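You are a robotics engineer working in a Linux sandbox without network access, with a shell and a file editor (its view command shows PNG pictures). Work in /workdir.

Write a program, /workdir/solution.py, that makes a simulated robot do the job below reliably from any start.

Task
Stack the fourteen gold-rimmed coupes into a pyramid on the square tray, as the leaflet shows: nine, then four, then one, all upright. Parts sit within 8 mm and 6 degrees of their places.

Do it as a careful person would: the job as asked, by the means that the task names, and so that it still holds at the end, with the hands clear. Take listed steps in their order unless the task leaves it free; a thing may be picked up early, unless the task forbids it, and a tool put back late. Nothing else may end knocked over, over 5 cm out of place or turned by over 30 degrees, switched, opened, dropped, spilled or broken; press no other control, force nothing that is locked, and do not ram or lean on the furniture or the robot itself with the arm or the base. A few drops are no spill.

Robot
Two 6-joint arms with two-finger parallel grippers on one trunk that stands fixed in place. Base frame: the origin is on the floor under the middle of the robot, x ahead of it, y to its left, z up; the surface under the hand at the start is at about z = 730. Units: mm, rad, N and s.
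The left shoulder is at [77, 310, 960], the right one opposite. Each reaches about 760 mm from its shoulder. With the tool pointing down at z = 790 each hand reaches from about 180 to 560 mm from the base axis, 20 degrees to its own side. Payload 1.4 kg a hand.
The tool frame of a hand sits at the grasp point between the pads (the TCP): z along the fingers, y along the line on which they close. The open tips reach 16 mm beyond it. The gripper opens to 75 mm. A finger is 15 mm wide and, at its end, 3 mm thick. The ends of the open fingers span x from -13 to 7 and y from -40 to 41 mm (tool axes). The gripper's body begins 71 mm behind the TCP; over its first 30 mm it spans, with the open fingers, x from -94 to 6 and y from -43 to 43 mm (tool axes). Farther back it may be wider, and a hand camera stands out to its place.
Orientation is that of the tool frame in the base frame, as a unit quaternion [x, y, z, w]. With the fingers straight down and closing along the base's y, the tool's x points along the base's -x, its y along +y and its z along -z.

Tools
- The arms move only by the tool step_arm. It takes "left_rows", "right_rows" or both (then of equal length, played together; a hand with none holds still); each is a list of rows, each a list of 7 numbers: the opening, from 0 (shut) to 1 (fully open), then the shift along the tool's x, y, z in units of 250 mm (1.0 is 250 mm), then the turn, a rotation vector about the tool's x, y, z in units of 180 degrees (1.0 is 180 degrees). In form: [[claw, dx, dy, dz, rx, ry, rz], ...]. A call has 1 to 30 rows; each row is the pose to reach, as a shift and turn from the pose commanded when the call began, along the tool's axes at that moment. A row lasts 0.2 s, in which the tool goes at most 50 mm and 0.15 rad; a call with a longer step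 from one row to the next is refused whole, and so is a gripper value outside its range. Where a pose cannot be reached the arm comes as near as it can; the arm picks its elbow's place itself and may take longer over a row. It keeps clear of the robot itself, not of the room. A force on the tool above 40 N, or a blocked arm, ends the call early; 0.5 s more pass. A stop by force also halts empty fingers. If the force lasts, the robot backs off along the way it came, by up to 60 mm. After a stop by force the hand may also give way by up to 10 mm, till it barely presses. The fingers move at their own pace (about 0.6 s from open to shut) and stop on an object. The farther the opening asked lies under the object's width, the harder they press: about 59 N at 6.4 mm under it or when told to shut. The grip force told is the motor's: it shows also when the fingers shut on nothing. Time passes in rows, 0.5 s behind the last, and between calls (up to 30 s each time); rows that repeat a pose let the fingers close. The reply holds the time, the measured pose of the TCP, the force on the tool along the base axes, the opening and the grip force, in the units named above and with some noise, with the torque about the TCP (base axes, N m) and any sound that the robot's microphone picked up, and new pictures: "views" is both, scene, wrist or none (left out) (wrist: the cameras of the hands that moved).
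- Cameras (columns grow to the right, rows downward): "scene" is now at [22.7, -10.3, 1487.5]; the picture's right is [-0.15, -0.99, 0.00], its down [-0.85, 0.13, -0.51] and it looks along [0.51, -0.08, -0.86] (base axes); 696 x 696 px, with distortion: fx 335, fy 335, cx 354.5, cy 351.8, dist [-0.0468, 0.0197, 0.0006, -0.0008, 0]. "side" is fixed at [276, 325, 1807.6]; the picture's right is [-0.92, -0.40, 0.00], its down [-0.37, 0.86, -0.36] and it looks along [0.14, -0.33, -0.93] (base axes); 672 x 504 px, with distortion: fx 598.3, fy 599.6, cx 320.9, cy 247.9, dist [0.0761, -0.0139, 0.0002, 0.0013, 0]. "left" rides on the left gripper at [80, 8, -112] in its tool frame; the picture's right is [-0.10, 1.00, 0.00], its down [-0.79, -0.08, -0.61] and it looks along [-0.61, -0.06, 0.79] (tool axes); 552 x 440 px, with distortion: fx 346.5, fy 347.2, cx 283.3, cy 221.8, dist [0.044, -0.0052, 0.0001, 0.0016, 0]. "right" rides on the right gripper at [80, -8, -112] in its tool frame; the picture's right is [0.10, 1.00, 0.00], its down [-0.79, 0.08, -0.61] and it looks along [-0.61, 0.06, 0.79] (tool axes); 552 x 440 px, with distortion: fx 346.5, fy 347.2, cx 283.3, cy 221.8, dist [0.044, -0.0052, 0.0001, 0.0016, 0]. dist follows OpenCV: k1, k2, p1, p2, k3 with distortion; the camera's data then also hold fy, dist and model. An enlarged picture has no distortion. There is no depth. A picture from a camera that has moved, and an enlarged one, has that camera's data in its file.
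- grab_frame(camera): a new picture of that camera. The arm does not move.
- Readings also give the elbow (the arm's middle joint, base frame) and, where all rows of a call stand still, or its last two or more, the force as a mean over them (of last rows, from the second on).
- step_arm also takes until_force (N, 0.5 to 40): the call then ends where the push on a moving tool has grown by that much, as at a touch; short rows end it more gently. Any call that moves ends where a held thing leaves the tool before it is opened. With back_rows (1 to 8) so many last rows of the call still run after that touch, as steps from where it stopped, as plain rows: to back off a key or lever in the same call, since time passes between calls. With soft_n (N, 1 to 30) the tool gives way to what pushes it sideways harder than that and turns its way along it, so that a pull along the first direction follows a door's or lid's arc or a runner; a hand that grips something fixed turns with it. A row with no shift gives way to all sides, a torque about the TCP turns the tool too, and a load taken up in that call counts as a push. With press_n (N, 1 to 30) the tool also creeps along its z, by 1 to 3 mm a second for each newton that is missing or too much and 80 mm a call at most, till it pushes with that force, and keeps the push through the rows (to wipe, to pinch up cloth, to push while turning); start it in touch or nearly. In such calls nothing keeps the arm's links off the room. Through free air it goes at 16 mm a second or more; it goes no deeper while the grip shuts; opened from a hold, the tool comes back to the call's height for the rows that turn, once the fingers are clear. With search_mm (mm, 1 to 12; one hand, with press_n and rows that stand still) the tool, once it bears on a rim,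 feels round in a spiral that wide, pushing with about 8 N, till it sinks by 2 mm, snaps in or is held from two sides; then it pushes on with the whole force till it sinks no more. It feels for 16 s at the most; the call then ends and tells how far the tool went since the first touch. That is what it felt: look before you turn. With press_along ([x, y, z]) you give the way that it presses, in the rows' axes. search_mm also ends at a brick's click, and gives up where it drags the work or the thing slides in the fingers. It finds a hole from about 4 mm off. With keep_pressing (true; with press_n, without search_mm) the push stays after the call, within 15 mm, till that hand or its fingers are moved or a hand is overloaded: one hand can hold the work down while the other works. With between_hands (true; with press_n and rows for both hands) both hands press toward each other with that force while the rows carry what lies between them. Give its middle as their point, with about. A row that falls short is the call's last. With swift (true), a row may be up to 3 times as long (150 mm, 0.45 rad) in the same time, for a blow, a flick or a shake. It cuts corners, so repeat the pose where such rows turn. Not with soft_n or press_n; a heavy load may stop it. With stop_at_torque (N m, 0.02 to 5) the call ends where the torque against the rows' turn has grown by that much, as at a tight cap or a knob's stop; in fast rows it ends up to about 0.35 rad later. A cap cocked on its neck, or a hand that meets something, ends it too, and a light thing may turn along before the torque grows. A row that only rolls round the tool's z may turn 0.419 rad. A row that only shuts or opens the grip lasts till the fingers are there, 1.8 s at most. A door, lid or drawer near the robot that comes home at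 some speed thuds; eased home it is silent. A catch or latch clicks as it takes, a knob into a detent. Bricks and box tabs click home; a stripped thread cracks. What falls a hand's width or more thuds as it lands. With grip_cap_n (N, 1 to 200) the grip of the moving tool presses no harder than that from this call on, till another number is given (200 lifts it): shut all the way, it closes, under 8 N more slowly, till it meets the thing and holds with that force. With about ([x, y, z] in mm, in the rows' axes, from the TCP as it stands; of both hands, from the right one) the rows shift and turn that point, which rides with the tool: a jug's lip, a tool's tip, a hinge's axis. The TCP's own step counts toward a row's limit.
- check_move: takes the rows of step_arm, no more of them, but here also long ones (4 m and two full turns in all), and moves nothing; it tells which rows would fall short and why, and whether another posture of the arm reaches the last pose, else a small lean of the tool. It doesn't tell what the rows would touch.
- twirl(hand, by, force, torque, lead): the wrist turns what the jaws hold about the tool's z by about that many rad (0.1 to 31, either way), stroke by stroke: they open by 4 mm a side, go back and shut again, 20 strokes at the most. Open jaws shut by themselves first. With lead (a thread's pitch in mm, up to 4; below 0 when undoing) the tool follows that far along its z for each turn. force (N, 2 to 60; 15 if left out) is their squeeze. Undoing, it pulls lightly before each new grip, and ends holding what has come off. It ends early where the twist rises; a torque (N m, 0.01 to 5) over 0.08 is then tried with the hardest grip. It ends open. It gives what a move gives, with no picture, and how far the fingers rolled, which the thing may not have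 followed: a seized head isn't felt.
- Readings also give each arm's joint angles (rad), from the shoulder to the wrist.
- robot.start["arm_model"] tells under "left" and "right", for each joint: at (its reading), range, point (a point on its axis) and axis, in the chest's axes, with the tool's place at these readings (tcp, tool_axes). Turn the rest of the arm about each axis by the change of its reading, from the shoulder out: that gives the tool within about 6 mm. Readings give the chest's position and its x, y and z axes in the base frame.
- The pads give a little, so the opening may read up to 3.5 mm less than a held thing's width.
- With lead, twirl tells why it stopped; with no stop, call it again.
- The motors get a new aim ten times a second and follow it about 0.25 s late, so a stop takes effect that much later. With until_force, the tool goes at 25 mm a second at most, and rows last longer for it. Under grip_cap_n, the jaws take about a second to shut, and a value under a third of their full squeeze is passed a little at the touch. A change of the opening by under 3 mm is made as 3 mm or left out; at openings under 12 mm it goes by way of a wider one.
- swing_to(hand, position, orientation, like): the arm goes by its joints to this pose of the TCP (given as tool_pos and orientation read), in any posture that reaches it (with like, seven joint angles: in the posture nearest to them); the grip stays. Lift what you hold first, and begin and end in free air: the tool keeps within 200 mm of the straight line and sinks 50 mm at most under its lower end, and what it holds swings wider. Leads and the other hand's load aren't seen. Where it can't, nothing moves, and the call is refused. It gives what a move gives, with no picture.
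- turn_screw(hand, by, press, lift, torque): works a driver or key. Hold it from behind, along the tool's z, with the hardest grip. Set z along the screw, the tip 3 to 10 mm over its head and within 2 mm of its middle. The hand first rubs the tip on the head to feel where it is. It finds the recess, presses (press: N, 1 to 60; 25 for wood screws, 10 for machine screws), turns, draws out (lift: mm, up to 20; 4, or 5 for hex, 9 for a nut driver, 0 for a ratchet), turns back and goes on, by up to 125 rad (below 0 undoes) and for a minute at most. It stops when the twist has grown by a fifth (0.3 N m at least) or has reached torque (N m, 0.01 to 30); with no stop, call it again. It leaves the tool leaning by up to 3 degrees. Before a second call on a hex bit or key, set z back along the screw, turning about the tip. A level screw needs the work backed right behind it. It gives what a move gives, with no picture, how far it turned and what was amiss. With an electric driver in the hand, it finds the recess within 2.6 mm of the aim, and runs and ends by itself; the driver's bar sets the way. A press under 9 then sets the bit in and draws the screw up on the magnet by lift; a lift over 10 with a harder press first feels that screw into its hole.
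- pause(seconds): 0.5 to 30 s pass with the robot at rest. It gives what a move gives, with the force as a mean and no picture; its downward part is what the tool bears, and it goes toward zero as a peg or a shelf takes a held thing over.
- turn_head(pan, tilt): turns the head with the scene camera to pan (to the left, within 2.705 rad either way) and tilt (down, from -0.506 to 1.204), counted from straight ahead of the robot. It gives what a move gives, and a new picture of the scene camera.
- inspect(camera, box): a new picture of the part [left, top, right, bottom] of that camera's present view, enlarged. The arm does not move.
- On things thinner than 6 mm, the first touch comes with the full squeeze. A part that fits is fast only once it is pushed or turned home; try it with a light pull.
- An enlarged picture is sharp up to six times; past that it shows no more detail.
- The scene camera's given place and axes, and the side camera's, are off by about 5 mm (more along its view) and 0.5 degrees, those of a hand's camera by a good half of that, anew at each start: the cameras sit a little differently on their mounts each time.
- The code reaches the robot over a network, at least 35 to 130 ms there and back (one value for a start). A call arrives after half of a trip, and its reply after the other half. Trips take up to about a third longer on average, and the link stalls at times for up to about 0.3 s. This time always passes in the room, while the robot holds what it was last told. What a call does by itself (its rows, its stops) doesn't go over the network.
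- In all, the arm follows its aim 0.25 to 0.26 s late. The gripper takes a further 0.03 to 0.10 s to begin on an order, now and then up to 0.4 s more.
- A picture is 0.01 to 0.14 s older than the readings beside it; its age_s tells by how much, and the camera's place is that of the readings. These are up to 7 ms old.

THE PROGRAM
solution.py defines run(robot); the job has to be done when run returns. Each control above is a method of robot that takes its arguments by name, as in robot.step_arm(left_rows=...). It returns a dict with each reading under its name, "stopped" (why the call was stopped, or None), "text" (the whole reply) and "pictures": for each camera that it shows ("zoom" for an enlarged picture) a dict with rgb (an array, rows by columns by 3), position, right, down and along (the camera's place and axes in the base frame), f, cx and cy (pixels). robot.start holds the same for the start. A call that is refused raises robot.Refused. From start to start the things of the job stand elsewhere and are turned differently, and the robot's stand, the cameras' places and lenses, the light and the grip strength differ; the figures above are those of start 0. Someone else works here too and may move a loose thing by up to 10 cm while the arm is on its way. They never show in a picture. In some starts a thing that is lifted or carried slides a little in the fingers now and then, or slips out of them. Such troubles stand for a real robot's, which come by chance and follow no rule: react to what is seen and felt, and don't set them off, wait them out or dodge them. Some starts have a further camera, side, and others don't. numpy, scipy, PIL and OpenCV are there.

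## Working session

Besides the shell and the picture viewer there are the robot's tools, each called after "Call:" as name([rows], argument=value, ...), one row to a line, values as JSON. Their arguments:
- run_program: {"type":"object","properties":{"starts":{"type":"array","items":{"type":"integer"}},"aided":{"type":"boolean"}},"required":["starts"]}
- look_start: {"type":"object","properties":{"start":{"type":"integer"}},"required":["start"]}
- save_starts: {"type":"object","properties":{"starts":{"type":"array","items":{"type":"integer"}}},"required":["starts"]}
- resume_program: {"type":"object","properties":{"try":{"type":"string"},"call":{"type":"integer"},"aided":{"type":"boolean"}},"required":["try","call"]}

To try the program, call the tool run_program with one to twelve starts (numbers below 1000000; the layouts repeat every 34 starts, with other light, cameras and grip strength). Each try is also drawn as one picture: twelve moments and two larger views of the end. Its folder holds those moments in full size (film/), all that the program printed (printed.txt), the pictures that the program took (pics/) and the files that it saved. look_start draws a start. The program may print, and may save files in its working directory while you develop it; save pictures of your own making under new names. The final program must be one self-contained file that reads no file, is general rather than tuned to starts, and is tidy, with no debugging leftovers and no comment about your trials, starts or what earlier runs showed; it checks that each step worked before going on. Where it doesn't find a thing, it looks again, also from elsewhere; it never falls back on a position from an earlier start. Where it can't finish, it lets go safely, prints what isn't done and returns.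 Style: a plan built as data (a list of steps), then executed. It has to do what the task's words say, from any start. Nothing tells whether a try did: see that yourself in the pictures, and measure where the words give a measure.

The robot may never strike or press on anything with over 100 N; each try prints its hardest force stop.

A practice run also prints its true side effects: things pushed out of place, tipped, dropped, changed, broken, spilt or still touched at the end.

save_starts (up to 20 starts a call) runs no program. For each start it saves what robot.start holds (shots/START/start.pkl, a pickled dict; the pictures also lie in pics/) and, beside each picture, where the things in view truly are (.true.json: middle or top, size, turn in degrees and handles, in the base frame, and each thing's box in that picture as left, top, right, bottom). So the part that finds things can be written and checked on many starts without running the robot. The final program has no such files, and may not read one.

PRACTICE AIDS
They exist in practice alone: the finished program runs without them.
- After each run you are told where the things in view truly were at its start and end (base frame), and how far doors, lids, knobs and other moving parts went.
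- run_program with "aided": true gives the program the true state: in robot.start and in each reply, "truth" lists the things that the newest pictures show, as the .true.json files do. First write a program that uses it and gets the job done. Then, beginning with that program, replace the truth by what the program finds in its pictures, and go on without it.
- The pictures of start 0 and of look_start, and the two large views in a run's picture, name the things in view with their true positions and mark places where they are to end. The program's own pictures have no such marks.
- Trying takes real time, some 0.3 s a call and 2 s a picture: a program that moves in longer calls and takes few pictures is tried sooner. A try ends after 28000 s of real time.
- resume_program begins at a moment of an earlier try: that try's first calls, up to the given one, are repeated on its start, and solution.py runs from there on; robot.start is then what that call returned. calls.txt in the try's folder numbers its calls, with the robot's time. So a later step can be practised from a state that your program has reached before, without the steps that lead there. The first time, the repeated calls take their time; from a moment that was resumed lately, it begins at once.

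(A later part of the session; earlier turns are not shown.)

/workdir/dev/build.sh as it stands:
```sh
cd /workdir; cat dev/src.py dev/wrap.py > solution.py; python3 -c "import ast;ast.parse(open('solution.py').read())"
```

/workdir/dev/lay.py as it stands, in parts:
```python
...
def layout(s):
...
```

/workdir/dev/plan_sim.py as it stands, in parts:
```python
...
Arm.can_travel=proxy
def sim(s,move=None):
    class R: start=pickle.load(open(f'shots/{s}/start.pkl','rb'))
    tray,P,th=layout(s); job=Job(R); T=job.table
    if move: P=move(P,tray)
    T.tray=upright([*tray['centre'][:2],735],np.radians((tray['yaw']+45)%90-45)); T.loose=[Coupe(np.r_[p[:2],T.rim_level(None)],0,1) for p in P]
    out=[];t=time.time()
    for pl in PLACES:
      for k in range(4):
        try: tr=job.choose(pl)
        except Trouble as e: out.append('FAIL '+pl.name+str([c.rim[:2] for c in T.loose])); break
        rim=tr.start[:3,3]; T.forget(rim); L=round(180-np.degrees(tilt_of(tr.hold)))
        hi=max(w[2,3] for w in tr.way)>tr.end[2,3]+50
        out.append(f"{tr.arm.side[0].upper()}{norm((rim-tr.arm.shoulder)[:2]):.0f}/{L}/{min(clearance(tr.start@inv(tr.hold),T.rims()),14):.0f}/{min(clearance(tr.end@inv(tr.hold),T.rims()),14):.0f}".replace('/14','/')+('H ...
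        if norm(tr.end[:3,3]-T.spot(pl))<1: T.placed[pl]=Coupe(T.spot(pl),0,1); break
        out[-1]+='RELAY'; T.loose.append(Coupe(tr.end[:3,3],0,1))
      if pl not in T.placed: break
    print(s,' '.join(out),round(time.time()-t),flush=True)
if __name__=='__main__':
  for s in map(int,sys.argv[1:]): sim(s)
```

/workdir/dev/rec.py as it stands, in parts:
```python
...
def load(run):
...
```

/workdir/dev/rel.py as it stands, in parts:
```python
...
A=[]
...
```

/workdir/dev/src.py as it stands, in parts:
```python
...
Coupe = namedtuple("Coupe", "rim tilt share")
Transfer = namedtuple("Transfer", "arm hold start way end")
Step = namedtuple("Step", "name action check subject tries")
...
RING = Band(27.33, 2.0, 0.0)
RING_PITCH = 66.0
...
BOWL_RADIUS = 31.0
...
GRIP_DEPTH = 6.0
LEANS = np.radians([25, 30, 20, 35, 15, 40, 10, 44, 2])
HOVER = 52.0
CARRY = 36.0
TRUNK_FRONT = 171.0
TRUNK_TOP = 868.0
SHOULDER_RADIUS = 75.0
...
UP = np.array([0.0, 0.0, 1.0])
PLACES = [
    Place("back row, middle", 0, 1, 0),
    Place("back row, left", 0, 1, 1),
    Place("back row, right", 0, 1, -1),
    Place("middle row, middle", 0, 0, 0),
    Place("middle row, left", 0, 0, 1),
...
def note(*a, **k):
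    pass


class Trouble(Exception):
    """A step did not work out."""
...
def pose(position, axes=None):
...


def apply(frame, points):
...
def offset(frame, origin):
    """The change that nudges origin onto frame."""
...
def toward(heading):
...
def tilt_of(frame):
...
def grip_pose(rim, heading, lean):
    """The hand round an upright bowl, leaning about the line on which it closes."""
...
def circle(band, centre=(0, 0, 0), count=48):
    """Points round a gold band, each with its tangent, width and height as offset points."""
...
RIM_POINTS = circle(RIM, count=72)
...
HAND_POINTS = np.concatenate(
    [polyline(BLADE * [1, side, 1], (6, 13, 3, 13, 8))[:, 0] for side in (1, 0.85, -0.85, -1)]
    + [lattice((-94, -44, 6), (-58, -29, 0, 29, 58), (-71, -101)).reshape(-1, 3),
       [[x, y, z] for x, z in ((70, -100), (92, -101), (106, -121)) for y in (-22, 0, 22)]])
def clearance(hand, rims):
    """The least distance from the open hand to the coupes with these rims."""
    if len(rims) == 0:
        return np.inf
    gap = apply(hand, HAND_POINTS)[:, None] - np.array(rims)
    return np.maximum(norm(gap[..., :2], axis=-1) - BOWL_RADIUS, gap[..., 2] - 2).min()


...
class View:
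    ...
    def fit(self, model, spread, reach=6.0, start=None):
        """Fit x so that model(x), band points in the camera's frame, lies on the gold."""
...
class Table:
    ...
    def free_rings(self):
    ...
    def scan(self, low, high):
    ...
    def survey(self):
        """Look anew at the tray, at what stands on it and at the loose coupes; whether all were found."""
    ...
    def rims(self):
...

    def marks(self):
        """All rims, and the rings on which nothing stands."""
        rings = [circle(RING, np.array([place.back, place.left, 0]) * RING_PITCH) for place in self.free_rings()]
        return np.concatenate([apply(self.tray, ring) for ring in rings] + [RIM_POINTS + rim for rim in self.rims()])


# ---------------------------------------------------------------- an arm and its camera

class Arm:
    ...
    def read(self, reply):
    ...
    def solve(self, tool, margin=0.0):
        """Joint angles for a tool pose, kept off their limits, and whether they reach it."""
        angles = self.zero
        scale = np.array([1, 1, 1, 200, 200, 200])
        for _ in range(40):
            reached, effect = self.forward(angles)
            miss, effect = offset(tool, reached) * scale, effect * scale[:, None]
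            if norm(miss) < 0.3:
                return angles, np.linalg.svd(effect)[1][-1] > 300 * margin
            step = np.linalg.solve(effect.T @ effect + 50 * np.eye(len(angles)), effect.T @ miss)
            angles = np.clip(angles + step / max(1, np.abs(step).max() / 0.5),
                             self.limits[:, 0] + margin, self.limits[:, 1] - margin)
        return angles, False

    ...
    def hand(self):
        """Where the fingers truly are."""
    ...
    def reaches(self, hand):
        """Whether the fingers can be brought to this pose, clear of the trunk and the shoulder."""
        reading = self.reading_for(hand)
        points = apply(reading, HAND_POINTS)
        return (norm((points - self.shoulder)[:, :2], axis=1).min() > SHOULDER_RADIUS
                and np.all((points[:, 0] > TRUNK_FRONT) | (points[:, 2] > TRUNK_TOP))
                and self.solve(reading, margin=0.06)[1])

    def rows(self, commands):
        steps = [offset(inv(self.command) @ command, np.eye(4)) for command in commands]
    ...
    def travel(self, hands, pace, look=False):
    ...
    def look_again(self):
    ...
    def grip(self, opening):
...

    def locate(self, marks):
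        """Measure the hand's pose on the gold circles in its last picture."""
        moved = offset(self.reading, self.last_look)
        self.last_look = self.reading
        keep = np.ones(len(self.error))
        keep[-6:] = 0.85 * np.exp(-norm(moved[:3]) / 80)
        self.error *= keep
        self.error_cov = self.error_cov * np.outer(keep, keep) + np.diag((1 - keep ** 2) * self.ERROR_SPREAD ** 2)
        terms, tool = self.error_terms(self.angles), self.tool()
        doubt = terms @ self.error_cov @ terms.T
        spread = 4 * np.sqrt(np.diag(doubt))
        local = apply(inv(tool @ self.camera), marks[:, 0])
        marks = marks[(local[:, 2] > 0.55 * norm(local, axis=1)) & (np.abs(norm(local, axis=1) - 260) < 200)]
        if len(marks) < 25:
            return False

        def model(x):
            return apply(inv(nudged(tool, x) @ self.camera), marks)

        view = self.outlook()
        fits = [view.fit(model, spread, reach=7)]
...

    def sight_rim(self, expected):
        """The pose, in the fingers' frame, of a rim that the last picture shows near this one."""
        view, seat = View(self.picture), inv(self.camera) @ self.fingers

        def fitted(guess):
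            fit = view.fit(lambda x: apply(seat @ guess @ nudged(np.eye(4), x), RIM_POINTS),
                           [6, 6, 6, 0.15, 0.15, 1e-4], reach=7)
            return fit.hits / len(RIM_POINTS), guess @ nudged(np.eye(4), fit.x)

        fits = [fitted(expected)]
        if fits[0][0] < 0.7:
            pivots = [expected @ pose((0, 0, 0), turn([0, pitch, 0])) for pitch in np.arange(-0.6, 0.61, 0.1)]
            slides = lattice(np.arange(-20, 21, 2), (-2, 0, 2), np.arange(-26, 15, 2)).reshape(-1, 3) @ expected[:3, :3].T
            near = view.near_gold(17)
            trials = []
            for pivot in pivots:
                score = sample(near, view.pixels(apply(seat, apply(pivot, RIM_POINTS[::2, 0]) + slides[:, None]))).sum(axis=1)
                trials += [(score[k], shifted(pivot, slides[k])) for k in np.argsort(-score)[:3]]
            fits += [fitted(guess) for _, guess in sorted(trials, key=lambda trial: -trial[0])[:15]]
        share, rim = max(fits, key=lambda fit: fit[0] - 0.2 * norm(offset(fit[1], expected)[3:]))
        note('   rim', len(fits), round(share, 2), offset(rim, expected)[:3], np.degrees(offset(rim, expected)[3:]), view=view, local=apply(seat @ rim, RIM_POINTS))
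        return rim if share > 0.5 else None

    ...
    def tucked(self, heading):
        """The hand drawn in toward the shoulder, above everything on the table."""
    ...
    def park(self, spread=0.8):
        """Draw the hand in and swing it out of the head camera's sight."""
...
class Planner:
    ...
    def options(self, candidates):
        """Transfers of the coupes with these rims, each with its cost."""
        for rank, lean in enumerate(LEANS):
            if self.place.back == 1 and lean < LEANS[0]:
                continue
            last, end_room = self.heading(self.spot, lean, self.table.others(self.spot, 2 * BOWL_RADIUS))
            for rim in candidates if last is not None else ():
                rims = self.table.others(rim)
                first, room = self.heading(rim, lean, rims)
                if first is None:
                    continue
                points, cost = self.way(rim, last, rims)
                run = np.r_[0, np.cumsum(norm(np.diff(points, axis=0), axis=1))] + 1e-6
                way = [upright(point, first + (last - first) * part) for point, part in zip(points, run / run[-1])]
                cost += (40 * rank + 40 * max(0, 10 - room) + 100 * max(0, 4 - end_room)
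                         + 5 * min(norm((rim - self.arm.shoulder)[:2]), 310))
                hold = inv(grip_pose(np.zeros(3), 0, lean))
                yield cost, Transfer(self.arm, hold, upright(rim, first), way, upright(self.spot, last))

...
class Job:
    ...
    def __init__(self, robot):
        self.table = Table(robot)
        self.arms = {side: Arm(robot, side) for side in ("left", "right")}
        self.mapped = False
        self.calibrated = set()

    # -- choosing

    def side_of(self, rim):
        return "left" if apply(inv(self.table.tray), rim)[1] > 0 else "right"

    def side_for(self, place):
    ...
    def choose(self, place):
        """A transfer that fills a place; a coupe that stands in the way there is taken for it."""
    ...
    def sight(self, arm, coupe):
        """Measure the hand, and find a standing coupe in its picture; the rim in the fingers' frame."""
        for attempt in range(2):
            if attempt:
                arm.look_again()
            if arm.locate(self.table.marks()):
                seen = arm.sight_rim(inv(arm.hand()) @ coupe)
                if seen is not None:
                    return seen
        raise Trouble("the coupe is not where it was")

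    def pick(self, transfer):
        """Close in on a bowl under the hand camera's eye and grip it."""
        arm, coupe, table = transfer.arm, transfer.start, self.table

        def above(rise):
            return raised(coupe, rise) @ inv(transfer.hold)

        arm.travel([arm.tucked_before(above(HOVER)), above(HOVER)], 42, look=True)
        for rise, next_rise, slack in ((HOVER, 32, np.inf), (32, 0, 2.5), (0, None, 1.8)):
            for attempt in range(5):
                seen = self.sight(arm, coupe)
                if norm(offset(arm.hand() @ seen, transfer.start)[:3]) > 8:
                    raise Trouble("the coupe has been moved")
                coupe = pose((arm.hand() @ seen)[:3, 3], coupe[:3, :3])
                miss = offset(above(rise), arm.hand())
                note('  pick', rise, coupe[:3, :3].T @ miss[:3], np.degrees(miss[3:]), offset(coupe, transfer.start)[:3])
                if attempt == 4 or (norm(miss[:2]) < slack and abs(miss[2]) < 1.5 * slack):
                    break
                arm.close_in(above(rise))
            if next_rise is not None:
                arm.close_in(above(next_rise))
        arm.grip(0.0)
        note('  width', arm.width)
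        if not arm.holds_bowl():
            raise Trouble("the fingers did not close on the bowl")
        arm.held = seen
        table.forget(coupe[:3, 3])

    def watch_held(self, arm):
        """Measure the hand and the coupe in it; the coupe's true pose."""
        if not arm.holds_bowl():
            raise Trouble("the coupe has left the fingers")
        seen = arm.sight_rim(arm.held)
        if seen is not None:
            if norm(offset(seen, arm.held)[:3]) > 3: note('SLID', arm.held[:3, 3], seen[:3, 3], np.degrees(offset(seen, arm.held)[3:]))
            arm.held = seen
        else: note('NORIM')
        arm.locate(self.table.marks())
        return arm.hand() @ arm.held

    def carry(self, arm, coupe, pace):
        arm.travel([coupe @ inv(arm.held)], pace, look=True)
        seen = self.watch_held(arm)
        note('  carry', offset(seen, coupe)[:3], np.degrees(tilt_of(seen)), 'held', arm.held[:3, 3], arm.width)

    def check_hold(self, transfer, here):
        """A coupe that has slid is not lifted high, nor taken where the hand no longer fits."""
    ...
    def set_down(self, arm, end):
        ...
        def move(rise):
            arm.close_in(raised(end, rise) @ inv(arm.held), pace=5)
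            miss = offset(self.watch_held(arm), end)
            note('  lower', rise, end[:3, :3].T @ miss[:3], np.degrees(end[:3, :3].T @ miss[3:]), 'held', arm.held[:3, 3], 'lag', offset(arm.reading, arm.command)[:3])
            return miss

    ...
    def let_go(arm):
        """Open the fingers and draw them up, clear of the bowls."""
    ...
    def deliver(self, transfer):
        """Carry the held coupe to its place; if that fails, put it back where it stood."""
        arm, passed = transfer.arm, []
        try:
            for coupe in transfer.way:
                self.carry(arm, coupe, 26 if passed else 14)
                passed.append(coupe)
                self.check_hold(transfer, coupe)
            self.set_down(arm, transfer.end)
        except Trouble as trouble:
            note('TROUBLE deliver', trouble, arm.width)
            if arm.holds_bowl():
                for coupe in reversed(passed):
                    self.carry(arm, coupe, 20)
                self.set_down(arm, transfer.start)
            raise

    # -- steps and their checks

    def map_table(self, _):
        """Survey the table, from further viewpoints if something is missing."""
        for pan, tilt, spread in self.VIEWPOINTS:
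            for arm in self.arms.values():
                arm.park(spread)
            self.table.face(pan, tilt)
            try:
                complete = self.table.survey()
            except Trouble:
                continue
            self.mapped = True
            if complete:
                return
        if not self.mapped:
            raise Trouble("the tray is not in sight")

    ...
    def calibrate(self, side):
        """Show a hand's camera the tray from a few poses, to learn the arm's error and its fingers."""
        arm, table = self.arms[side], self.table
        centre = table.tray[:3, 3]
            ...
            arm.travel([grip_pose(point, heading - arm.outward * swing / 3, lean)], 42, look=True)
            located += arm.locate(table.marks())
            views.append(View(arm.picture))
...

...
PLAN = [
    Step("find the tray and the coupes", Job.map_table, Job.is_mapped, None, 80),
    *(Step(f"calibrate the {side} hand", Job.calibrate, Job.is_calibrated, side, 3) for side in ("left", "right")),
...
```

View /workdir/dev/o.png

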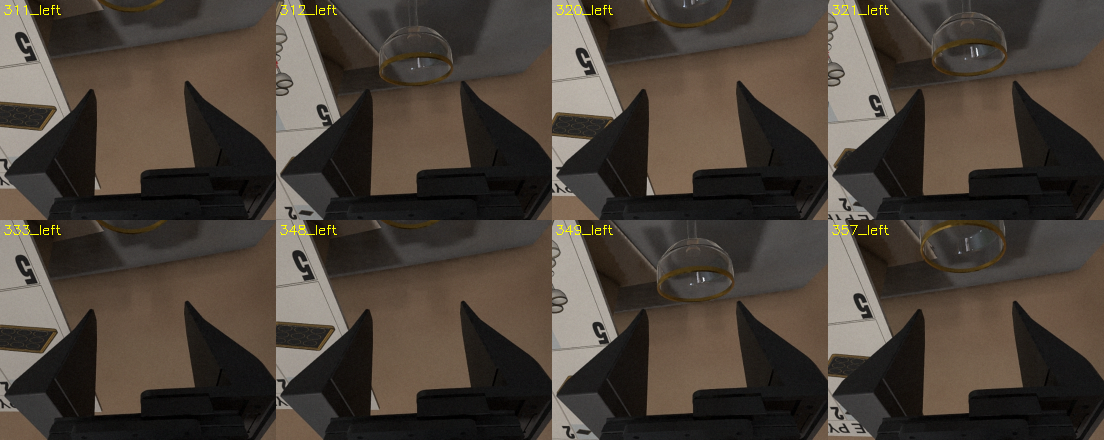

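```bash
cd /workdir && cat > dev/elb.py <<'E'
import sys,re,glob; sys.path.insert(0,'dev')
import pickle,numpy as np
out=[]
for d in sys.argv[1:]:
    c=pickle.load(open(d+'/calls.pkl','rb'))
    for l in open(d+'/log.txt'):
        if ' locate ' in l:
            k=int(l[1:].split()[0]); n,a,r=c[k]; side=[x for x in a if x.endswith('_rows')][0][:-5]
            e=r[side+'_joint angles'][3]
            if e<1.12 and len(a[side+'_rows'])>12: out.append((e,d[5:],side[0],len(a[side+'_rows']),l.strip().split('locate')[1],r[side+'_ft_force'][0]))
for o in sorted(out): print(*o)
E
python3 dev/elb.py runs/011_start* runs/008_start* | cut -c1-120 | tail -32
```

```text
0.489 011_start18 l 28  7 0 0.0 [0. 0. 0.] [0. 0. 0.] 7.7
0.504 011_start18 l 28  7 0 0.0 [0. 0. 0.] [0. 0. 0.] 0.0
0.524 011_start18 l 28  7 0 0.0 [0. 0. 0.] [0. 0. 0.] 8.7
0.576 011_start18 r 24  1 91 0.98 [-0.62 -0.07  0.27] [ 0.14 -0.61 -0.15] -4.4
0.583 011_start18 l 28  7 4 0.06 [ 3.65 -0.81  4.75] [-0.    0.03  0.  ] 7.4
0.593 011_start0 r 26  1 70 0.97 [-2.25  0.76  1.13] [ 0.37 -0.84  0.01] -4.3
0.597 008_start18 r 20  1 90 0.98 [-0.58  2.34 -0.08] [ 0.03 -0.52  0.12] 11.2
0.6 011_start18 l 27  7 0 0.0 [0. 0. 0.] [0. 0. 0.] 6.8
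0.642 008_start18 l 28  7 3 0.04 [ 1.27 -0.75  1.72] [-0.01 -0.    0.01] 10.6
0.831 011_start3 r 24  1 69 0.96 [-1.23 -0.02  1.3 ] [ 0.42 -0.72  0.01] -10.7
0.867 008_start18 l 13  1 160 0.85 [ 0.59  3.32 -2.  ] [0.31 0.19 0.09] 5.1
0.874 011_start18 l 13  1 198 0.85 [ 0.6   2.46 -0.05] [ 0.25 -0.06  0.22] -1.9
0.888 011_start18 l 16  1 161 0.84 [-0.34  2.41 -1.18] [0.28 0.08 0.08] -2.3
0.99 011_start0 l 14  1 313 0.89 [-0.3  -1.58 -0.03] [ 0.19  0.09 -0.06] -2.9
1.021 011_start18 l 26  1 162 0.98 [-1.72 -2.03  1.85] [-0.16 -0.26 -0.02] -2.5
1.03 011_start3 l 17  1 332 0.87 [-0.05  2.72  0.05] [0.3  0.06 0.2 ] -4.0
1.033 011_start18 r 13  1 190 0.83 [ 0.36 -2.64 -0.06] [ 0.02 -0.19 -0.35] -9.8
1.049 008_start18 l 24  1 164 0.94 [-1.04 -1.64  1.81] [-0.19 -0.19  0.07] -1.6
```

```bash
cd /workdir && cat dev/src.py > solution.py && cat >> solution.py <<'E'

def run(robot):
    job = Job(robot)
    def flow(a, b):
        a, b = (cv2.cvtColor(p['rgb'], cv2.COLOR_RGB2GRAY) for p in (a, b))
        return round(float(np.abs(cv2.GaussianBlur(a.astype(float)/a.mean()-b/b.mean(), (0,0), 2)).mean()*100), 1)
    for arm in job.arms.values():
      for r, lean, z in ((643, 40, 900), (650, 44, 900), (660, 50, 930), (680, 50, 930), (685, 56, 930), (580, 25, 900), (618, 35, 900), (600, 35, 900)):
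        h = np.radians(8)*arm.outward
        P = grip_pose(np.r_[(arm.shoulder + r*toward(h))[:2], z], h, np.radians(lean))
        arm.park()
        try: arm.travel([arm.tucked(h), P], 42, look=True)
        except Trouble as e: note(e)
        pics=[arm.picture]; el=[arm.angles[2]]; lag=[offset(arm.reading,P)[[0,2]]]
        for k in range(2):
            try: arm.look_again()
            except Trouble as e: note(e)
            pics.append(arm.picture); el.append(arm.angles[2]); lag.append(offset(arm.reading,P)[[0,2]])
        note('RES', arm.side, r, lean, round(arm.solve(P)[0][2],2), np.array(el), np.array(lag).round().tolist(), flow(pics[0],pics[1]), flow(pics[1],pics[2]))
      arm.park()
E
cat dev/wrap.py >> solution.py
```

```text
(no output)
```

Call:
run_program(starts=[18,20], aided=true)

```text
start 18: the program crashed; ended at 13 s after 4 calls; force stops 0; side effects: none; picture: runs/014_start18/film.png
truly, at the start (base frame, mm): square drip tray middle [497.0, -70.0, 737.0], turned -88.0 degrees; gold-rimmed coupe middle [391.0, 135.0, 774.0], turned -90.0 degrees; gold-rimmed coupe middle [496.0, 116.0, 774.0], turned -101.0 degrees; gold-rimmed coupe middle [583.0, 137.0, 774.0], turned -86.0 degrees; gold-rimmed coupe middle [373.0, 236.0, 774.0], turned -83.0 degrees; gold-rimmed coupe middle [479.0, 222.0, 774.0], turned -62.0 degrees; gold-rimmed coupe middle [688.0, 205.0, 774.0], turned -58.0 degrees; gold-rimmed coupe middle [530.0, 342.0, 774.0], turned -101.0 degrees; gold-rimmed coupe middle [370.0, -257.0, 774.0], turned -106.0 degrees; gold-rimmed coupe middle [494.0, -268.0, 774.0], turned -101.0 degrees; gold-rimmed coupe middle [585.0, -269.0, 774.0], turned -91.0 degrees; gold-rimmed coupe middle [367.0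, -361.0, 774.0], turned -71.0 degrees; gold-rimmed coupe middle [477.0, -362.0, 774.0], turned -84.0 degrees; gold-rimmed coupe middle [631.0, -377.0, 774.0], turned -99.0 degrees; gold-rimmed coupe middle [566.0, -467.0, 774.0], turned -78.0 degrees; red seal middle [445.0, -730.0, 752.0], turned -90.0 degrees
truly, at the end (base frame, mm): square drip tray middle [497.0, -70.0, 737.0], turned -88.0 degrees; gold-rimmed coupe middle [391.0, 135.0, 774.0], turned -90.0 degrees; gold-rimmed coupe middle [496.0, 116.0, 774.0], turned -101.0 degrees; gold-rimmed coupe middle [583.0, 137.0, 774.0], turned -86.0 degrees; gold-rimmed coupe middle [373.0, 236.0, 774.0], turned -83.0 degrees; gold-rimmed coupe middle [479.0, 222.0, 774.0], turned -62.0 degrees; gold-rimmed coupe middle [688.0, 205.0, 774.0], turned -58.0 degrees; gold-rimmed coupe middle [530.0, 342.0, 774.0], turned -101.0 degrees; gold-rimmed coupe middle [370.0, -257.0, 774.0], turned -106.0 degrees; gold-rimmed coupe middle [494.0, -268.0, 774.0], turned -101.0 degrees; gold-rimmed coupe middle [585.0, -269.0, 774.0], turned -91.0 degrees; gold-rimmed coupe middle [367.0, -361.0, 774.0], turned -71.0 degrees; gold-rimmed coupe middle [477.0, -362.0, 774.0], turned -84.0 degrees; gold-rimmed coupe middle [631.0, -377.0, 774.0], turned -99.0 degrees; gold-rimmed coupe middle [566.0, -467.0, 774.0], turned -78.0 degrees; red seal middle [445.0, -730.0, 752.0], turned -90.0 degrees
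real 8 cpu 1
Traceback (most recent call last):
  File "solution.py", line 1170, in run
    _run(rec)
    ~~~~^^^^^
  File "solution.py", line 1139, in run
    note('RES', arm.side, r, lean, round(arm.solve(P)[0][2],2), np.array(el), np.array(lag).round().tolist(), flow(pics[0],pics[1]), flow(pics[1],pics[2]))
                                                                                                              ~~~~^^^^^^^^^^^^^^^^^
  File "solution.py", line 1125, in flow
    a, b = (cv2.cvtColor(p['rgb'], cv2.COLOR_RGB2GRAY) for p in (a, b))
    ^^^^
  File "solution.py", line 1125, in <genexpr>
    a, b = (cv2.cvtColor(p['rgb'], cv2.COLOR_RGB2GRAY) for p in (a, b))
                         ~^^^^^^^
TypeError: 'NoneType' object is not subscriptable

start 20: the program crashed; ended at 132 s after 37 calls; force stops 1, the hardest at 40 N; side effects: none; picture: runs/014_start20/film.png
truly, at the start (base frame, mm): square drip tray middle [491.0, -69.0, 737.0], turned -95.0 degrees; gold-rimmed coupe middle [364.0, 131.0, 774.0], turned -88.0 degrees; gold-rimmed coupe middle [488.0, 114.0, 774.0], turned -92.0 degrees; gold-rimmed coupe middle [626.0, 129.0, 774.0], turned -75.0 degrees; gold-rimmed coupe middle [367.0, 228.0, 774.0], turned -75.0 degrees; gold-rimmed coupe middle [487.0, 207.0, 774.0], turned -71.0 degrees; gold-rimmed coupe middle [664.0, 234.0, 774.0], turned -105.0 degrees; gold-rimmed coupe middle [386.0, 340.0, 774.0], turned -89.0 degrees; gold-rimmed coupe middle [382.0, -265.0, 774.0], turned -89.0 degrees; gold-rimmed coupe middle [480.0, -261.0, 774.0], turned -84.0 degrees; gold-rimmed coupe middle [572.0, -270.0, 774.0], turned -92.0 degrees; gold-rimmed coupe middle [386.0, -388.0, 774.0], turned -111.0 degrees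; gold-rimmed coupe middle [480.0, -349.0, 774.0], turned -87.0 degrees; gold-rimmed coupe middle [583.0, -357.0, 774.0], turned -81.0 degrees; gold-rimmed coupe middle [470.0, -486.0, 774.0], turned -122.0 degrees; red seal middle [445.0, -730.0, 752.0], turned -90.0 degrees
truly, at the end (base frame, mm): square drip tray middle [491.0, -69.0, 737.0], turned -95.0 degrees; gold-rimmed coupe middle [364.0, 131.0, 774.0], turned -88.0 degrees; gold-rimmed coupe middle [488.0, 114.0, 774.0], turned -92.0 degrees; gold-rimmed coupe middle [626.0, 129.0, 774.0], turned -75.0 degrees; gold-rimmed coupe middle [367.0, 228.0, 774.0], turned -75.0 degrees; gold-rimmed coupe middle [487.0, 207.0, 774.0], turned -71.0 degrees; gold-rimmed coupe middle [664.0, 234.0, 774.0], turned -105.0 degrees; gold-rimmed coupe middle [386.0, 340.0, 774.0], turned -89.0 degrees; gold-rimmed coupe middle [382.0, -265.0, 774.0], turned -89.0 degrees; gold-rimmed coupe middle [480.0, -261.0, 774.0], turned -84.0 degrees; gold-rimmed coupe middle [572.0, -270.0, 774.0], turned -92.0 degrees; gold-rimmed coupe middle [386.0, -388.0, 774.0], turned -111.0 degrees; gold-rimmed coupe middle [480.0, -349.0, 774.0], turned -87.0 degrees; gold-rimmed coupe middle [583.0, -357.0, 774.0], turned -81.0 degrees; gold-rimmed coupe middle [470.0, -486.0, 774.0], turned -122.0 degrees; neck sleeve middle [570.0, -635.0, 779.0], turned -90.0 degrees
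real 77 cpu 2
Traceback (most recent call last):
  File "solution.py", line 1170, in run
    _run(rec)
    ~~~~^^^^^
  File "solution.py", line 1139, in run
    note('RES', arm.side, r, lean, round(arm.solve(P)[0][2],2), np.array(el), np.array(lag).round().tolist(), flow(pics[0],pics[1]), flow(pics[1],pics[2]))
                                                                                                              ~~~~^^^^^^^^^^^^^^^^^
  File "solution.py", line 1125, in flow
    a, b = (cv2.cvtColor(p['rgb'], cv2.COLOR_RGB2GRAY) for p in (a, b))
    ^^^^
  File "solution.py", line 1125, in <genexpr>
    a, b = (cv2.cvtColor(p['rgb'], cv2.COLOR_RGB2GRAY) for p in (a, b))
                         ~^^^^^^^
TypeError: 'NoneType' object is not subscriptable
```

```bash
cd /workdir && cat runs/014_start*/log.txt | cut -c1-160
```

```text
[2 10s] TEXT step_arm ['stops so far: 1', 'stopped in row 27 (left hand): the arm was blocked; the commanded pose is now the measured one']
[2 10s] the left arm stopped: stopped in row 27 (left hand): the arm was blocked; the commanded pose is now the measured one
[3 11s] TEXT step_arm ['stops so far: 1']
[3 11s] the left arm stopped: it fell short
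[4 13s] TEXT step_arm ['stops so far: 1']
[4 12s] RES left 643 40 0.24 [0.29 0.28 0.28] [[4.0, 19.0], [2.0, 8.0], [2.0, 8.0]] 4.2 0.7
[8 27s] RES left 650 44 0.59 [0.6 0.6 0.6] [[1.0, 4.0], [0.0, 1.0], [0.0, 1.0]] 1.5 0.6
[12 41s] RES left 660 50 0.7 [0.69 0.69 0.69] [[-1.0, 4.0], [-1.0, 5.0], [-1.0, 5.0]] 0.5 0.7
[14 53s] TEXT step_arm ['left hand out of reach, approached as far as the arm can: row 26 (row 26: the arm is stretched; short by 5.0 mm and 0.0 rad)']
[14 53s] the left arm stopped: it fell short
[16 56s] RES left 680 50 0.12 [0.26 0.26 0.26] [[-7.0, 9.0], [-7.0, 8.0], [-7.0, 7.0]] 2.1 0.6
[20 70s] RES left 685 56 0.66 [0.63 0.63 0.63] [[0.0, 0.0], [0.0, 0.0], [0.0, -0.0]] 0.7 0.6
[22 82s] TEXT step_arm ["left hand out of reach, approached as far as the arm can: row 25 (row 25: the arm can't take that pose from this posture; short by 5.0 
[22 82s] the left arm stopped: it fell short
[24 85s] RES left 580 25 0.29 [0.26 0.26 0.26] [[-4.0, 2.0], [3.0, 14.0], [3.0, 14.0]] 12.1 0.8
[28 99s] RES left 618 35 0.44 [0.43 0.45 0.45] [[-2.0, -5.0], [-3.0, -9.0], [-3.0, -9.0]] 5.1 0.7
[32 114s] RES left 600 35 0.79 [0.81 0.8  0.8 ] [[-2.0, -7.0], [-2.0, -8.0], [-2.0, -8.0]] 0.6 0.8
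[35 128s] TEXT step_arm ['stops so far: 1', 'stopped in row 27 (right hand): the arm was blocked; the commanded pose is now the measured one']
[35 128s] the right arm stopped: stopped in row 27 (right hand): the arm was blocked; the commanded pose is now the measured one
[36 130s] TEXT step_arm ['stops so far: 2, the hardest at 40 N', 'stopped in row 4 (right hand): the force on the tool passed its limit at 40 N (the readings ar
[36 130s] the right arm stopped: stopped in row 4 (right hand): the force on the tool passed its limit at 40 N (the readings are from after the stop); the comma
[37 132s] TEXT step_arm ['stops so far: 2, the hardest at 40 N']
```

```bash
cd /workdir && cat > dev/moved.py <<'E'
import sys,re; sys.path.insert(0,'dev')
import numpy as np; from lay import layout
np.set_printoptions(precision=0,suppress=True)
for d in sys.argv[1:]:
    s=int(d.split('start')[1]); tray,P,th=layout(s%34)
    C=np.array([[float(x) for x in l.split('[')[2].split(']')[0].split()][:2] for l in open(d+'/log.txt') if 'CHOSE' in l])
    D=C[:,None]-P[None,:,:2]; j=np.linalg.norm(D,axis=2).argmin(1); off=np.median(D[np.arange(len(C)),j],axis=0)
    D=np.linalg.norm(D-off,axis=2)
    print(d,'new:',[(k,C[k]-off) for k in range(len(C)) if D[k].min()>12],'gone:',[P[k,:2] for k in range(len(P)) if D[:,k].min()>12],'first picks',(C[:5]-off).round().tolist())
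E
python3 dev/moved.py runs/011_start* runs/008_start*
```

```text
runs/011_start0 new: [] gone: [] first picks [[314.0, -219.0], [292.0, 127.0], [502.0, -243.0], [495.0, 140.0], [395.0, 140.0]]
runs/011_start1 new: [] gone: [] first picks [[333.0, -253.0], [447.0, 136.0], [297.0, -386.0], [319.0, 130.0], [317.0, 228.0]]
runs/011_start18 new: [] gone: [array([ 367., -361.]), array([ 566., -467.])] first picks [[493.0, -267.0], [496.0, 116.0], [585.0, -268.0], [391.0, 135.0], [583.0, 137.0]]
runs/011_start19 new: [(4, array([239., 153.]))] gone: [] first picks [[246.0, -215.0], [291.0, 165.0], [264.0, 255.0], [247.0, -328.0], [239.0, 153.0]]
runs/011_start2 new: [] gone: [] first picks [[280.0, -215.0], [260.0, 159.0], [294.0, -334.0], [300.0, 315.0], [403.0, 190.0]]
runs/011_start3 new: [(2, array([397., 151.]))] gone: [] first picks [[343.0, -261.0], [455.0, 127.0], [397.0, 151.0], [312.0, -347.0], [312.0, 226.0]]
runs/008_start0 new: [(1, array([ 306., -269.]))] gone: [array([ 642., -258.]), array([ 392., -483.])] first picks [[314.0, -219.0], [306.0, -269.0], [293.0, 128.0], [503.0, -242.0], [496.0, 140.0]]
runs/008_start1 new: [] gone: [array([ 542., -371.]), array([ 491., -495.])] first picks [[334.0, -253.0], [448.0, 137.0], [298.0, -386.0], [320.0, 130.0], [318.0, 229.0]]
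runs/008_start18 new: [(4, array([338., 137.]))] gone: [array([ 367., -361.]), array([ 566., -467.])] first picks [[493.0, -267.0], [496.0, 116.0], [585.0, -268.0], [391.0, 135.0], [338.0, 137.0]]
runs/008_start19 new: [] gone: [array([255., 361.]), array([ 458., -430.])] first picks [[246.0, -215.0], [352.0, -216.0], [291.0, 165.0], [506.0, -212.0], [264.0, 255.0]]
runs/008_start2 new: [(7, array([420., 194.]))] gone: [array([463., 398.]), array([ 491., -318.]), array([ 431., -424.])] first picks [[387.0, -208.0], [300.0, 315.0], [474.0, -218.0], [260.0, 159.0], [403.0, 190.0]]
runs/008_start3 new: [] gone: [array([389., 339.]), array([ 625., -305.]), array([ 367., -450.])] first picks [[343.0, -261.0], [455.0, 127.0], [312.0, -347.0], [312.0, 226.0], [314.0, 122.0]]
```

```bash
cd /workdir && cat > dev/hits.py <<'E'
import sys,re; sys.path.insert(0,'dev')
import numpy as np; from src import PLACES
A={k:[] for k in range(14)}; R={k:[] for k in range(14)}
for d in sys.argv[1:]:
    for l in open(d+'/log.txt'):
        l=l.split('] ',1)[1]
        if l.startswith('CHOSE'): k=[i for i,p in enumerate(PLACES) if l.startswith('CHOSE '+p.name)][0]
        if l.startswith('TROUBLE') or l.startswith('RELAY'): k=None
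        if ' locate ' in l: h=[float(x) for x in l.split()[2:4]]
        if ' rim ' in l: r=float(l.split()[2])
        if ' lower ' in l and k is not None: A[k].append(h+[r])
for k in A:
    a=np.array(A[k]); print(k,len(a),a.min(0),np.median(a,0))
E
python3 dev/hits.py runs/011_start*; python3 dev/rel.py runs/011_start* | tail -1; for s in 0 1 2 3 19; do grep survey runs/011_start$s/log.txt | tail -1 | cut -c30-; done; sed -n '/CHOSE top/,$p' runs/011_start3/log.txt | grep -v "rim 1\|survey" | cut -c1-170
```

```text
0 28 [151.     0.74   0.85] [182.5     0.81    0.915]
1 31 [201.     0.76   0.78] [283.     0.85   0.83]
2 24 [244.     0.79   0.75] [270.5     0.825   0.85 ]
3 47 [181.     0.78   0.82] [315.     0.86   0.92]
4 41 [268.     0.72   0.76] [311.     0.78   0.86]
5 27 [244.     0.66   0.71] [277.     0.77   0.83]
6 37 [288.     0.72   0.78] [328.     0.78   0.89]
7 30 [241.     0.55   0.72] [261.     0.66   0.86]
8 31 [183.     0.52   0.65] [229.     0.64   0.9 ]
9 29 [257.     0.78   0.88] [338.     0.83   0.92]
10 20 [289.     0.77   0.72] [338.5     0.84    0.855]
11 18 [364.     0.76   0.82] [410.5    0.83   0.9 ]
12 19 [358.     0.7    0.67] [406.     0.74   0.86]
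13 19 [223.     0.44   0.86] [249.     0.51   0.9 ]
[ 0.3  0.1  0.3 -0.4  0.1] [0.8 0.6 0.7 0.6 0.5]
ced [(2.3, -1.4, 0.1, 0.89), (1.9, 2.6, 0.1, 0.9), (2.1, -1.6, 0.2, 0.92), (-0.2, 0.6, 0.3, 0.99), (-2.9, 3.3, 0.1, 1.0), (-0.5, -1.6, 0.6, 0.85), (-0.7, 0.8, 0.3, 1.0), (-1.8, 2.1, 0.3, 1.0), (0.1, -1.2, 0.6, 0.83), (1.1, 0.6, 0.3, 0.97), (-0.2, -0.5, 0.2, 0.92), (-0.8, 2.6, 0.2, 0.97), (-0.3, -1.6, 0.1, 0.93), (0.9, -0.8, 0.3, 0.92)]
ced [(0.6, 0.7, 0.2, 0.93), (1.0, 1.4, 0.2, 0.93), (3.4, 0.1, 0.2, 0.93), (1.0, 0.5, 0.6, 1.0), (0.6, 0.6, 0.9, 1.0), (-0.6, -1.6, 0.1, 0.92), (0.8, 0.1, 0.7, 1.0), (-2.0, 1.9, 0.3, 0.97), (-1.1, -1.1, 0.4, 0.92), (-0.8, 1.0, 0.2, 0.99), (1.2, -0.5, 0.4, 0.94), (-1.4, -0.2, 0.7, 0.9), (-1.3, -1.0, 0.3, 0.85), (-1.3, -0.1, 0.2, 0.92)]
ced [(1.0, 0.4, 0.1, 0.92), (0.2, 0.9, 0.2, 0.83), (2.1, -1.6, 0.2, 0.92), (1.1, 0.1, 0.4, 1.0), (0.4, 2.1, 0.3, 0.85), (0.3, -1.1, 0.3, 1.0), (-1.0, 2.2, 0.5, 0.94), (-1.3, 1.6, 0.1, 0.82), (-2.0, -2.5, 0.8, 0.94), (0.8, 0.3, 0.2, 0.94), (-0.1, 0.6, 0.1, 0.96), (-0.4, 0.1, 0.1, 0.88), (-1.8, -1.2, 0.1, 0.97), (0.6, 0.2, 0.1, 0.92)]
ced [(1.2, -0.9, 0.1, 0.9), (2.0, 1.8, 0.1, 0.88), (1.4, -0.9, 0.1, 0.93), (0.2, 1.5, 0.5, 1.0), (0.1, 2.0, 0.5, 0.88), (0.3, -0.7, 0.6, 0.94), (-0.5, -0.2, 0.5, 0.99), (0.4, 1.3, 0.2, 0.89), (-1.7, -1.2, 0.8, 0.93), (0.2, 0.5, 0.3, 0.9), (0.3, -0.3, 0.2, 0.92), (-0.7, 1.2, 0.3, 0.92), (0.3, -0.2, 0.1, 0.94), (0.0, -0.2, 0.2, 0.89)]
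ced [(2.6, 0.9, 0.1, 0.89), (1.2, 1.4, 0.3, 0.9), (1.6, -1.0, 0.0, 0.93), (-1.1, 0.6, 0.2, 0.94), (-0.5, 2.2, 0.3, 0.94), (0.6, -2.4, 0.2, 0.9), (-1.1, 0.5, 0.5, 0.99), (-1.0, 0.8, 0.5, 0.97), (-1.5, -3.0, 0.4, 0.89), (1.0, 0.1, 0.3, 0.97), (1.1, -1.6, 0.4, 0.92), (-0.8, 1.2, 0.3, 0.92), (-1.0, -1.8, 0.3, 0.89), (0.7, 1.1, 0.3, 0.89)]
[304 602s] CHOSE top right [ 626.55 -303.04  821.78] [25.   -0.31 31.72] 98.5 57.56 [[627.0, -303.0, 858.0], [407.0, -225.0, 858.0], [407.0, -225.0, 1031.0], [436.0, -68.
[305 609s]    locate 1 69 0.96 [-1.23 -0.02  1.3 ] [ 0.42 -0.72  0.01]
[305 609s]   pick 52.0 [ 1.55  1.34 -0.27] [-0.65  0.12 -0.07] [-0.15 -0.    0.13]
[306 611s]    locate 1 69 0.96 [-0.05 -0.73  0.39] [ 0.3  -0.38 -0.02]
[306 611s]   pick 32 [-1.07  0.15 -4.87] [-0.11  0.44 -0.15] [-0.15  0.01  0.11]
[307 613s]    locate 1 69 0.96 [-0.53 -0.32 -0.08] [ 0.24 -0.4  -0.01]
[307 613s]   pick 32 [-0.76 -0.49  0.28] [0.11 0.07 0.15] [-0.12  0.01  0.09]
[308 615s]    locate 1 70 0.97 [-0.18  0.61  0.33] [0.   0.1  0.01]
[308 615s]   pick 0 [ 0.65 -0.58 -0.89] [ 0.11 -0.55  0.22] [ 0.14  0.   -0.06]
[309 617s]   width 59.3
[310 619s]   carry [-1.81  0.87 -6.45] 1.16 held [-11.26  -0.04  -9.89] 59.3
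[311 623s]    locate 7 95 0.43 [ 0.79 -0.38  0.27] [-0.13  0.14  0.12]
[311 623s]   carry [-0.11  0.14 -3.44] 1.01 held [-11.92   0.17  -9.05] 59.3
[312 626s]    locate 1 475 0.59 [-0.58  1.68  0.83] [-0.05 -0.13 -0.03]
[312 626s]   carry [-2.58  1.59 -1.93] 0.77 held [-11.51   0.19  -9.52] 59.3
[313 629s]    locate 7 232 0.45 [-0.77  0.61 -1.38] [-0.23 -0.1  -0.23]
[313 629s]   carry [ 0.16 -0.81 -4.56] 0.61 held [-11.88   0.13  -9.18] 59.3
[314 631s]    locate 7 235 0.44 [-0.25  0.5  -0.38] [-0.2   0.01  0.19]
[314 631s]   lower 16 [-0.15  0.21 13.08] [-0.01  0.53  0.16] held [-11.98   0.09  -9.07] lag [-0.21 -0.64 -4.97]
[315 634s]    locate 7 258 0.48 [-0.51  0.44 -0.19] [-0.14 -0.13 -0.02]
[315 634s]   lower 4.5 [-0.75  0.28  5.26] [-0.01  0.22  0.05] held [-11.84   0.01  -9.2 ] lag [-0.54 -0.82 -4.33]
[316 636s]    locate 7 257 0.48 [-0.09  0.21 -0.49] [-0.03 -0.06 -0.07]
[316 636s]   lower -1 [ 0.68  0.3  -0.26] [-0.11 -0.28  0.  ] held [-12.22   0.14  -8.81] lag [-0.56 -0.51 -3.14]
[320 645s] view_tray 0.33 [0.01 0.01]
```

```bash
cd /workdir && python3 - <<'E'
s=open('dev/src.py').read()
def rep(a,b,n=1):
    global s
    assert s.count(a)==n,(a,s.count(a))
    s=s.replace(a,b)
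rep('"arm hold start way end"','"arm place hold start way end"')
rep('Transfer(self.arm, hold,','Transfer(self.arm, self.place, hold,')
rep('LEANS = np.radians([25, 30, 20, 35, 15, 40, 10, 44, 2])\n','''LEANS = np.radians([25, 30, 20, 35, 15, 10, 40])
REST_LEANS = np.radians([25, 35, 15, 45, 2, 53, 60])
FLATTEST_SIGHT = 0.12
LEAST_BEND = 0.85
''')
rep('''    return np.maximum(norm(gap[..., :2], axis=-1) - BOWL_RADIUS, gap[..., 2] - 2).min()
''','''    room = np.maximum(norm(gap[..., :2], axis=-1) - BOWL_RADIUS, gap[..., 2] - 2).min(axis=1)
    return (room - 7 * (HAND_POINTS[:, 2] < -70)).min()
''')
a=s.index('    def marks(self):'); b=s.index('# ---------------------------------------------------------------- an arm')
s=s[:a]+'''    def marks(self, eye):
        """The points of rims and free rings that an eye sees from above, and not through a bowl."""
        rings = [apply(self.tray, circle(RING, np.array([place.back, place.left, 0]) * RING_PITCH))
                 for place in self.free_rings()]
        marks = np.concatenate(rings + [RIM_POINTS + rim for rim in self.rims()])
        marks = marks[eye[2] - marks[:, 0, 2] > FLATTEST_SIGHT * norm(eye - marks[:, 0], axis=1)]
        for rim in self.rims():
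            part = (rim[2] - 15 - marks[:, 0, 2:]) / (eye[2] - marks[:, 0, 2:])
            crossing = marks[:, 0] + part * (eye - marks[:, 0])
            marks = marks[(part[:, 0] < 0) | (norm((crossing - rim)[:, :2], axis=1) > BOWL_RADIUS)]
        return marks

    def unchanged_along(self, way):
        """Whether no coupe has turned up beside a way since the survey."""
        count, points = len(self.rims()), np.array([frame[:2, 3] for frame in way])
        self.scan(points.min(axis=0) - 60, points.max(axis=0) + 60)
        return len(self.rims()) == count


'''+s[b:]
rep('''                return angles, np.linalg.svd(effect)[1][-1] > 300 * margin
''','''                return angles, True
''')
rep('''        points = apply(reading, HAND_POINTS)
        return (norm((points - self.shoulder)[:, :2], axis=1).min() > SHOULDER_RADIUS
                and np.all((points[:, 0] > TRUNK_FRONT) | (points[:, 2] > TRUNK_TOP))
                and self.solve(reading, margin=0.06)[1])
''','''        points = apply(reading, HAND_POINTS)
        angles, solved = self.solve(reading, margin=0.06)
        return (solved and angles[2] > LEAST_BEND and np.sin(angles[4]) > 0.3
                and norm((points - self.shoulder)[:, :2], axis=1).min() > SHOULDER_RADIUS
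                and np.all((points[:, 0] > TRUNK_FRONT) | (points[:, 2] > TRUNK_TOP)))
''')
rep('"""Whether the fingers can be brought to this pose, clear of the trunk and the shoulder."""','"""Whether the fingers get to this pose with the elbow bent, clear of trunk and shoulder."""')
rep('''    def locate(self, marks):
        """Measure the hand's pose on the gold circles in its last picture."""
''','''    def locate(self, table):
        """Measure the hand's pose on the gold circles in its last picture; whether they fit."""
''')
rep('''        local = apply(inv(tool @ self.camera), marks[:, 0])
''','''        marks = table.marks((tool @ self.camera)[:3, 3])
        local = apply(inv(tool @ self.camera), marks[:, 0])
''')
rep('''    def sight_rim(self, expected):
        """The pose, in the fingers' frame, of a rim that the last picture shows near this one."""
''','''    def looks_into(self, rim):
        """Whether the camera is high enough over a rim, given in the fingers' frame, to measure it."""
        eye = (inv(self.fingers @ rim) @ self.camera)[:3, 3]
        return eye[2] > FLATTEST_SIGHT * norm(eye)

    def sight_rim(self, expected):
        """The pose, in the fingers' frame, of a rim that the last picture shows near this one."""
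''')
rep('''            if arm.locate(self.table.marks()):
                seen = arm.sight_rim(inv(arm.hand()) @ coupe)
                if seen is not None:
                    return seen
''','''            located = arm.locate(self.table)
            expected = inv(arm.hand()) @ coupe
            if not arm.looks_into(expected @ pose(4 * UP)):
                return expected
            seen = arm.sight_rim(expected) if located else None
            if seen is not None:
                return seen
''')
rep('''        """Measure the hand, and find a standing coupe in its picture; the rim in the fingers' frame."""
''','''        """The rim of a standing coupe in the fingers' frame.

        A hand that leans far sees the rim edge-on at last, and goes by its readings from there.
        """
''')
rep('''        arm.grip(0.0)
        note('  width\'''','''        if not table.unchanged_along(transfer.way):
            raise Trouble("another coupe has been moved")
        arm.grip(0.0)
        note('  width\'''')
rep('''        """Measure the hand and the coupe in it; the coupe's true pose."""
''','''        """Measure the coupe in the hand, and the hand; whether the hand saw where it is."""
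''')
rep('''        seen = arm.sight_rim(arm.held)
''','''        seen = arm.sight_rim(arm.held) if arm.looks_into(arm.held) else None
''')
rep('''        arm.locate(self.table.marks())
        return arm.hand() @ arm.held
''','''        return arm.locate(self.table)
''')
rep('''        seen = self.watch_held(arm)
        note('  carry', offset(seen, coupe)[:3], np.degrees(tilt_of(seen)), 'held', arm.held[:3, 3], arm.width)
''','''        located = self.watch_held(arm)
        note('  carry', offset(arm.hand() @ arm.held, coupe)[:3], np.degrees(tilt_of(arm.hand() @ arm.held)), 'held', arm.held[:3, 3], arm.width)
        return located
''')
rep('''            miss = offset(self.watch_held(arm), end)
''','''            self.watch_held(arm)
            miss = offset(arm.hand() @ arm.held, end)
''')
rep('''                self.carry(arm, coupe, 26 if passed else 14)
                passed.append(coupe)
                self.check_hold(transfer, coupe)
''','''                located = self.carry(arm, coupe, 26 if passed else 14)
                passed.append(coupe)
                self.check_hold(transfer, coupe)
            if transfer.place in PLACES and not located:
                raise Trouble("the tray is not as it was")
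''')
rep('arm.locate(table.marks())','arm.locate(table)')
rep('''        for rank, lean in enumerate(LEANS):
''','''        for rank, lean in enumerate(LEANS if self.place in PLACES else REST_LEANS):
''')
# steps end with their own survey
rep('''    def map_table(self, _):
        """Survey the table, from further viewpoints if something is missing."""
''','''    def map_table(self, _=None):
        """Survey the table, from further viewpoints if something is missing."""
        self.mapped = False
''')
rep('''        self.mapped = False
        if located < 3:''','''        self.map_table()
        if located < 3:''')
rep('''        self.mapped = False
        transfer = self.choose(place)
        try:
            self.pick(transfer)
            self.deliver(transfer)
        finally:
            self.let_go(transfer.arm)
''','''        try:
            self.move(self.choose(place))
        finally:
            self.map_table()
''')
rep('''    # -- steps and their checks
''','''    def move(self, transfer):
        try:
            self.pick(transfer)
            self.deliver(transfer)
        finally:
            self.let_go(transfer.arm)

    # -- steps and their checks
''')
rep('None, 80)','None, 4)')
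open('dev/src.py','w').write(s)
s=open('dev/plan_sim.py').read()
rep("def sim(s,move=None):","def sim(s,move=None,pitch=0):")
rep("    if move:","    for a in job.arms.values(): a.error[-2]=pitch; a.error[-6]=-abs(pitch)*80\n    if move:")
rep("for s in map(int,sys.argv[1:]): sim(s)","for s in map(int,sys.argv[2:]): sim(s,pitch=float(sys.argv[1]))")
open('dev/plan_sim.py','w').write(s)
E
(python3 dev/plan_sim.py -0.07 18 20 0 10 27 7 25 > dev/a.txt &  python3 dev/plan_sim.py 0.07 18 19 11 24 28 2 > dev/b.txt; wait); cat dev/a.txt dev/b.txt; sh dev/build.sh
```

```text
18 R435/30// L473/40//1 R526/30//13 L370/35// L548/30//4 R313/30//4 L426/25// L319/30//4 R422/30//4 R576/35// R313/30//8 L472/30// R533/30//4 L635/53//RELAY FAIL top[array([470., 111.])] 23
20 R513/30/13/ L467/40//1 R422/25/13/ L348/35// L437/30//4 R324/30//4 L315/25// L328/30//4 R423/30//4 R526/35// R338/30// L591/40// R450/30//4 L608/45//RELAY FAIL top[array([487., 114.])] 26
0 R265/25// L466/30// R445/25// L290/25// L372/30//4 R346/30//3 L295/25// L387/30//4 R279/30//4 L520/35// R384/25//10 L426/25// R379/30//3 R584/40// 26
10 R280/25// L288/30/13/9 R233/25// L266/25// L390/30//3 R389/30//4 L484/25// L378/30//4 R394/30//3 L578/35// R515/25// L501/25// R488/30//4 R400/30// 22
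27 R276/25// L420/30// R381/25// L275/25// L310/30//4 R284/30//3 L287/25// L400/30//4 R394/30//4 L573/35// R485/25/13/ L486/25// R488/30//3 R452/30// 20
7 R422/30// L530/35/13/13 R539/30//9 L452/35// L366/30//4 R325/30//4 L304/25// L430/30//3 R301/30//4 L573/40// R428/30//6 L496/30// R537/30//4 R422/35// 21
25 R257/30// L269/25// R466/25// L357/25// L282/30//4 R268/30//3 L487/25// L374/30//4 R371/30//4 L485/25// R355/25//12 L568/35// R515/30//3 R519/35// 26
18 R435/25// L473/30//10 R526/25// L370/30// L548/30//4 R313/30//4 L426/25// L319/30//4 R422/30//4 L472/35// R313/25// L635/40// R576/30//4 R533/30// 31
19 R204/25// L267/25// R188/25// L208/25// L204/30//4 R303/30//4 L363/25// L309/30//3 R301/30//4 L487/25// R454/25// L439/25// R479/30//4 R419/25// 22
11 R235/25// L258/25// R214/25// L205/25// L342/30//4 R323/30//3 L418/25// L309/30//4 R298/30//4 L409/25// R421/25// L421/25// R374/30//3 R468/25// 19
24 R203/25// L230/25// R196/25// L316/25// L225/30//4 R350/30//4 L414/25// L324/30//4 R280/30//4 L461/25// R440/25// L368/25// R324/30//3 R475/25// 22
28 R200/25// L257/25// R226/25// L232/25// L367/30//4 R332/30/12/4 L340/25// L450/30//4 R342/30//3 L431/25// R506/25// L353/25// R342/30//3 R525/25// 24
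2 R236/25// L245/25// R237/25// L240/25// L361/30/13/4 R340/30//4 L336/25// L457/30//4 R316/25//2 L442/25// R422/25// L415/25// R431/30//4 R391/25// 22
```

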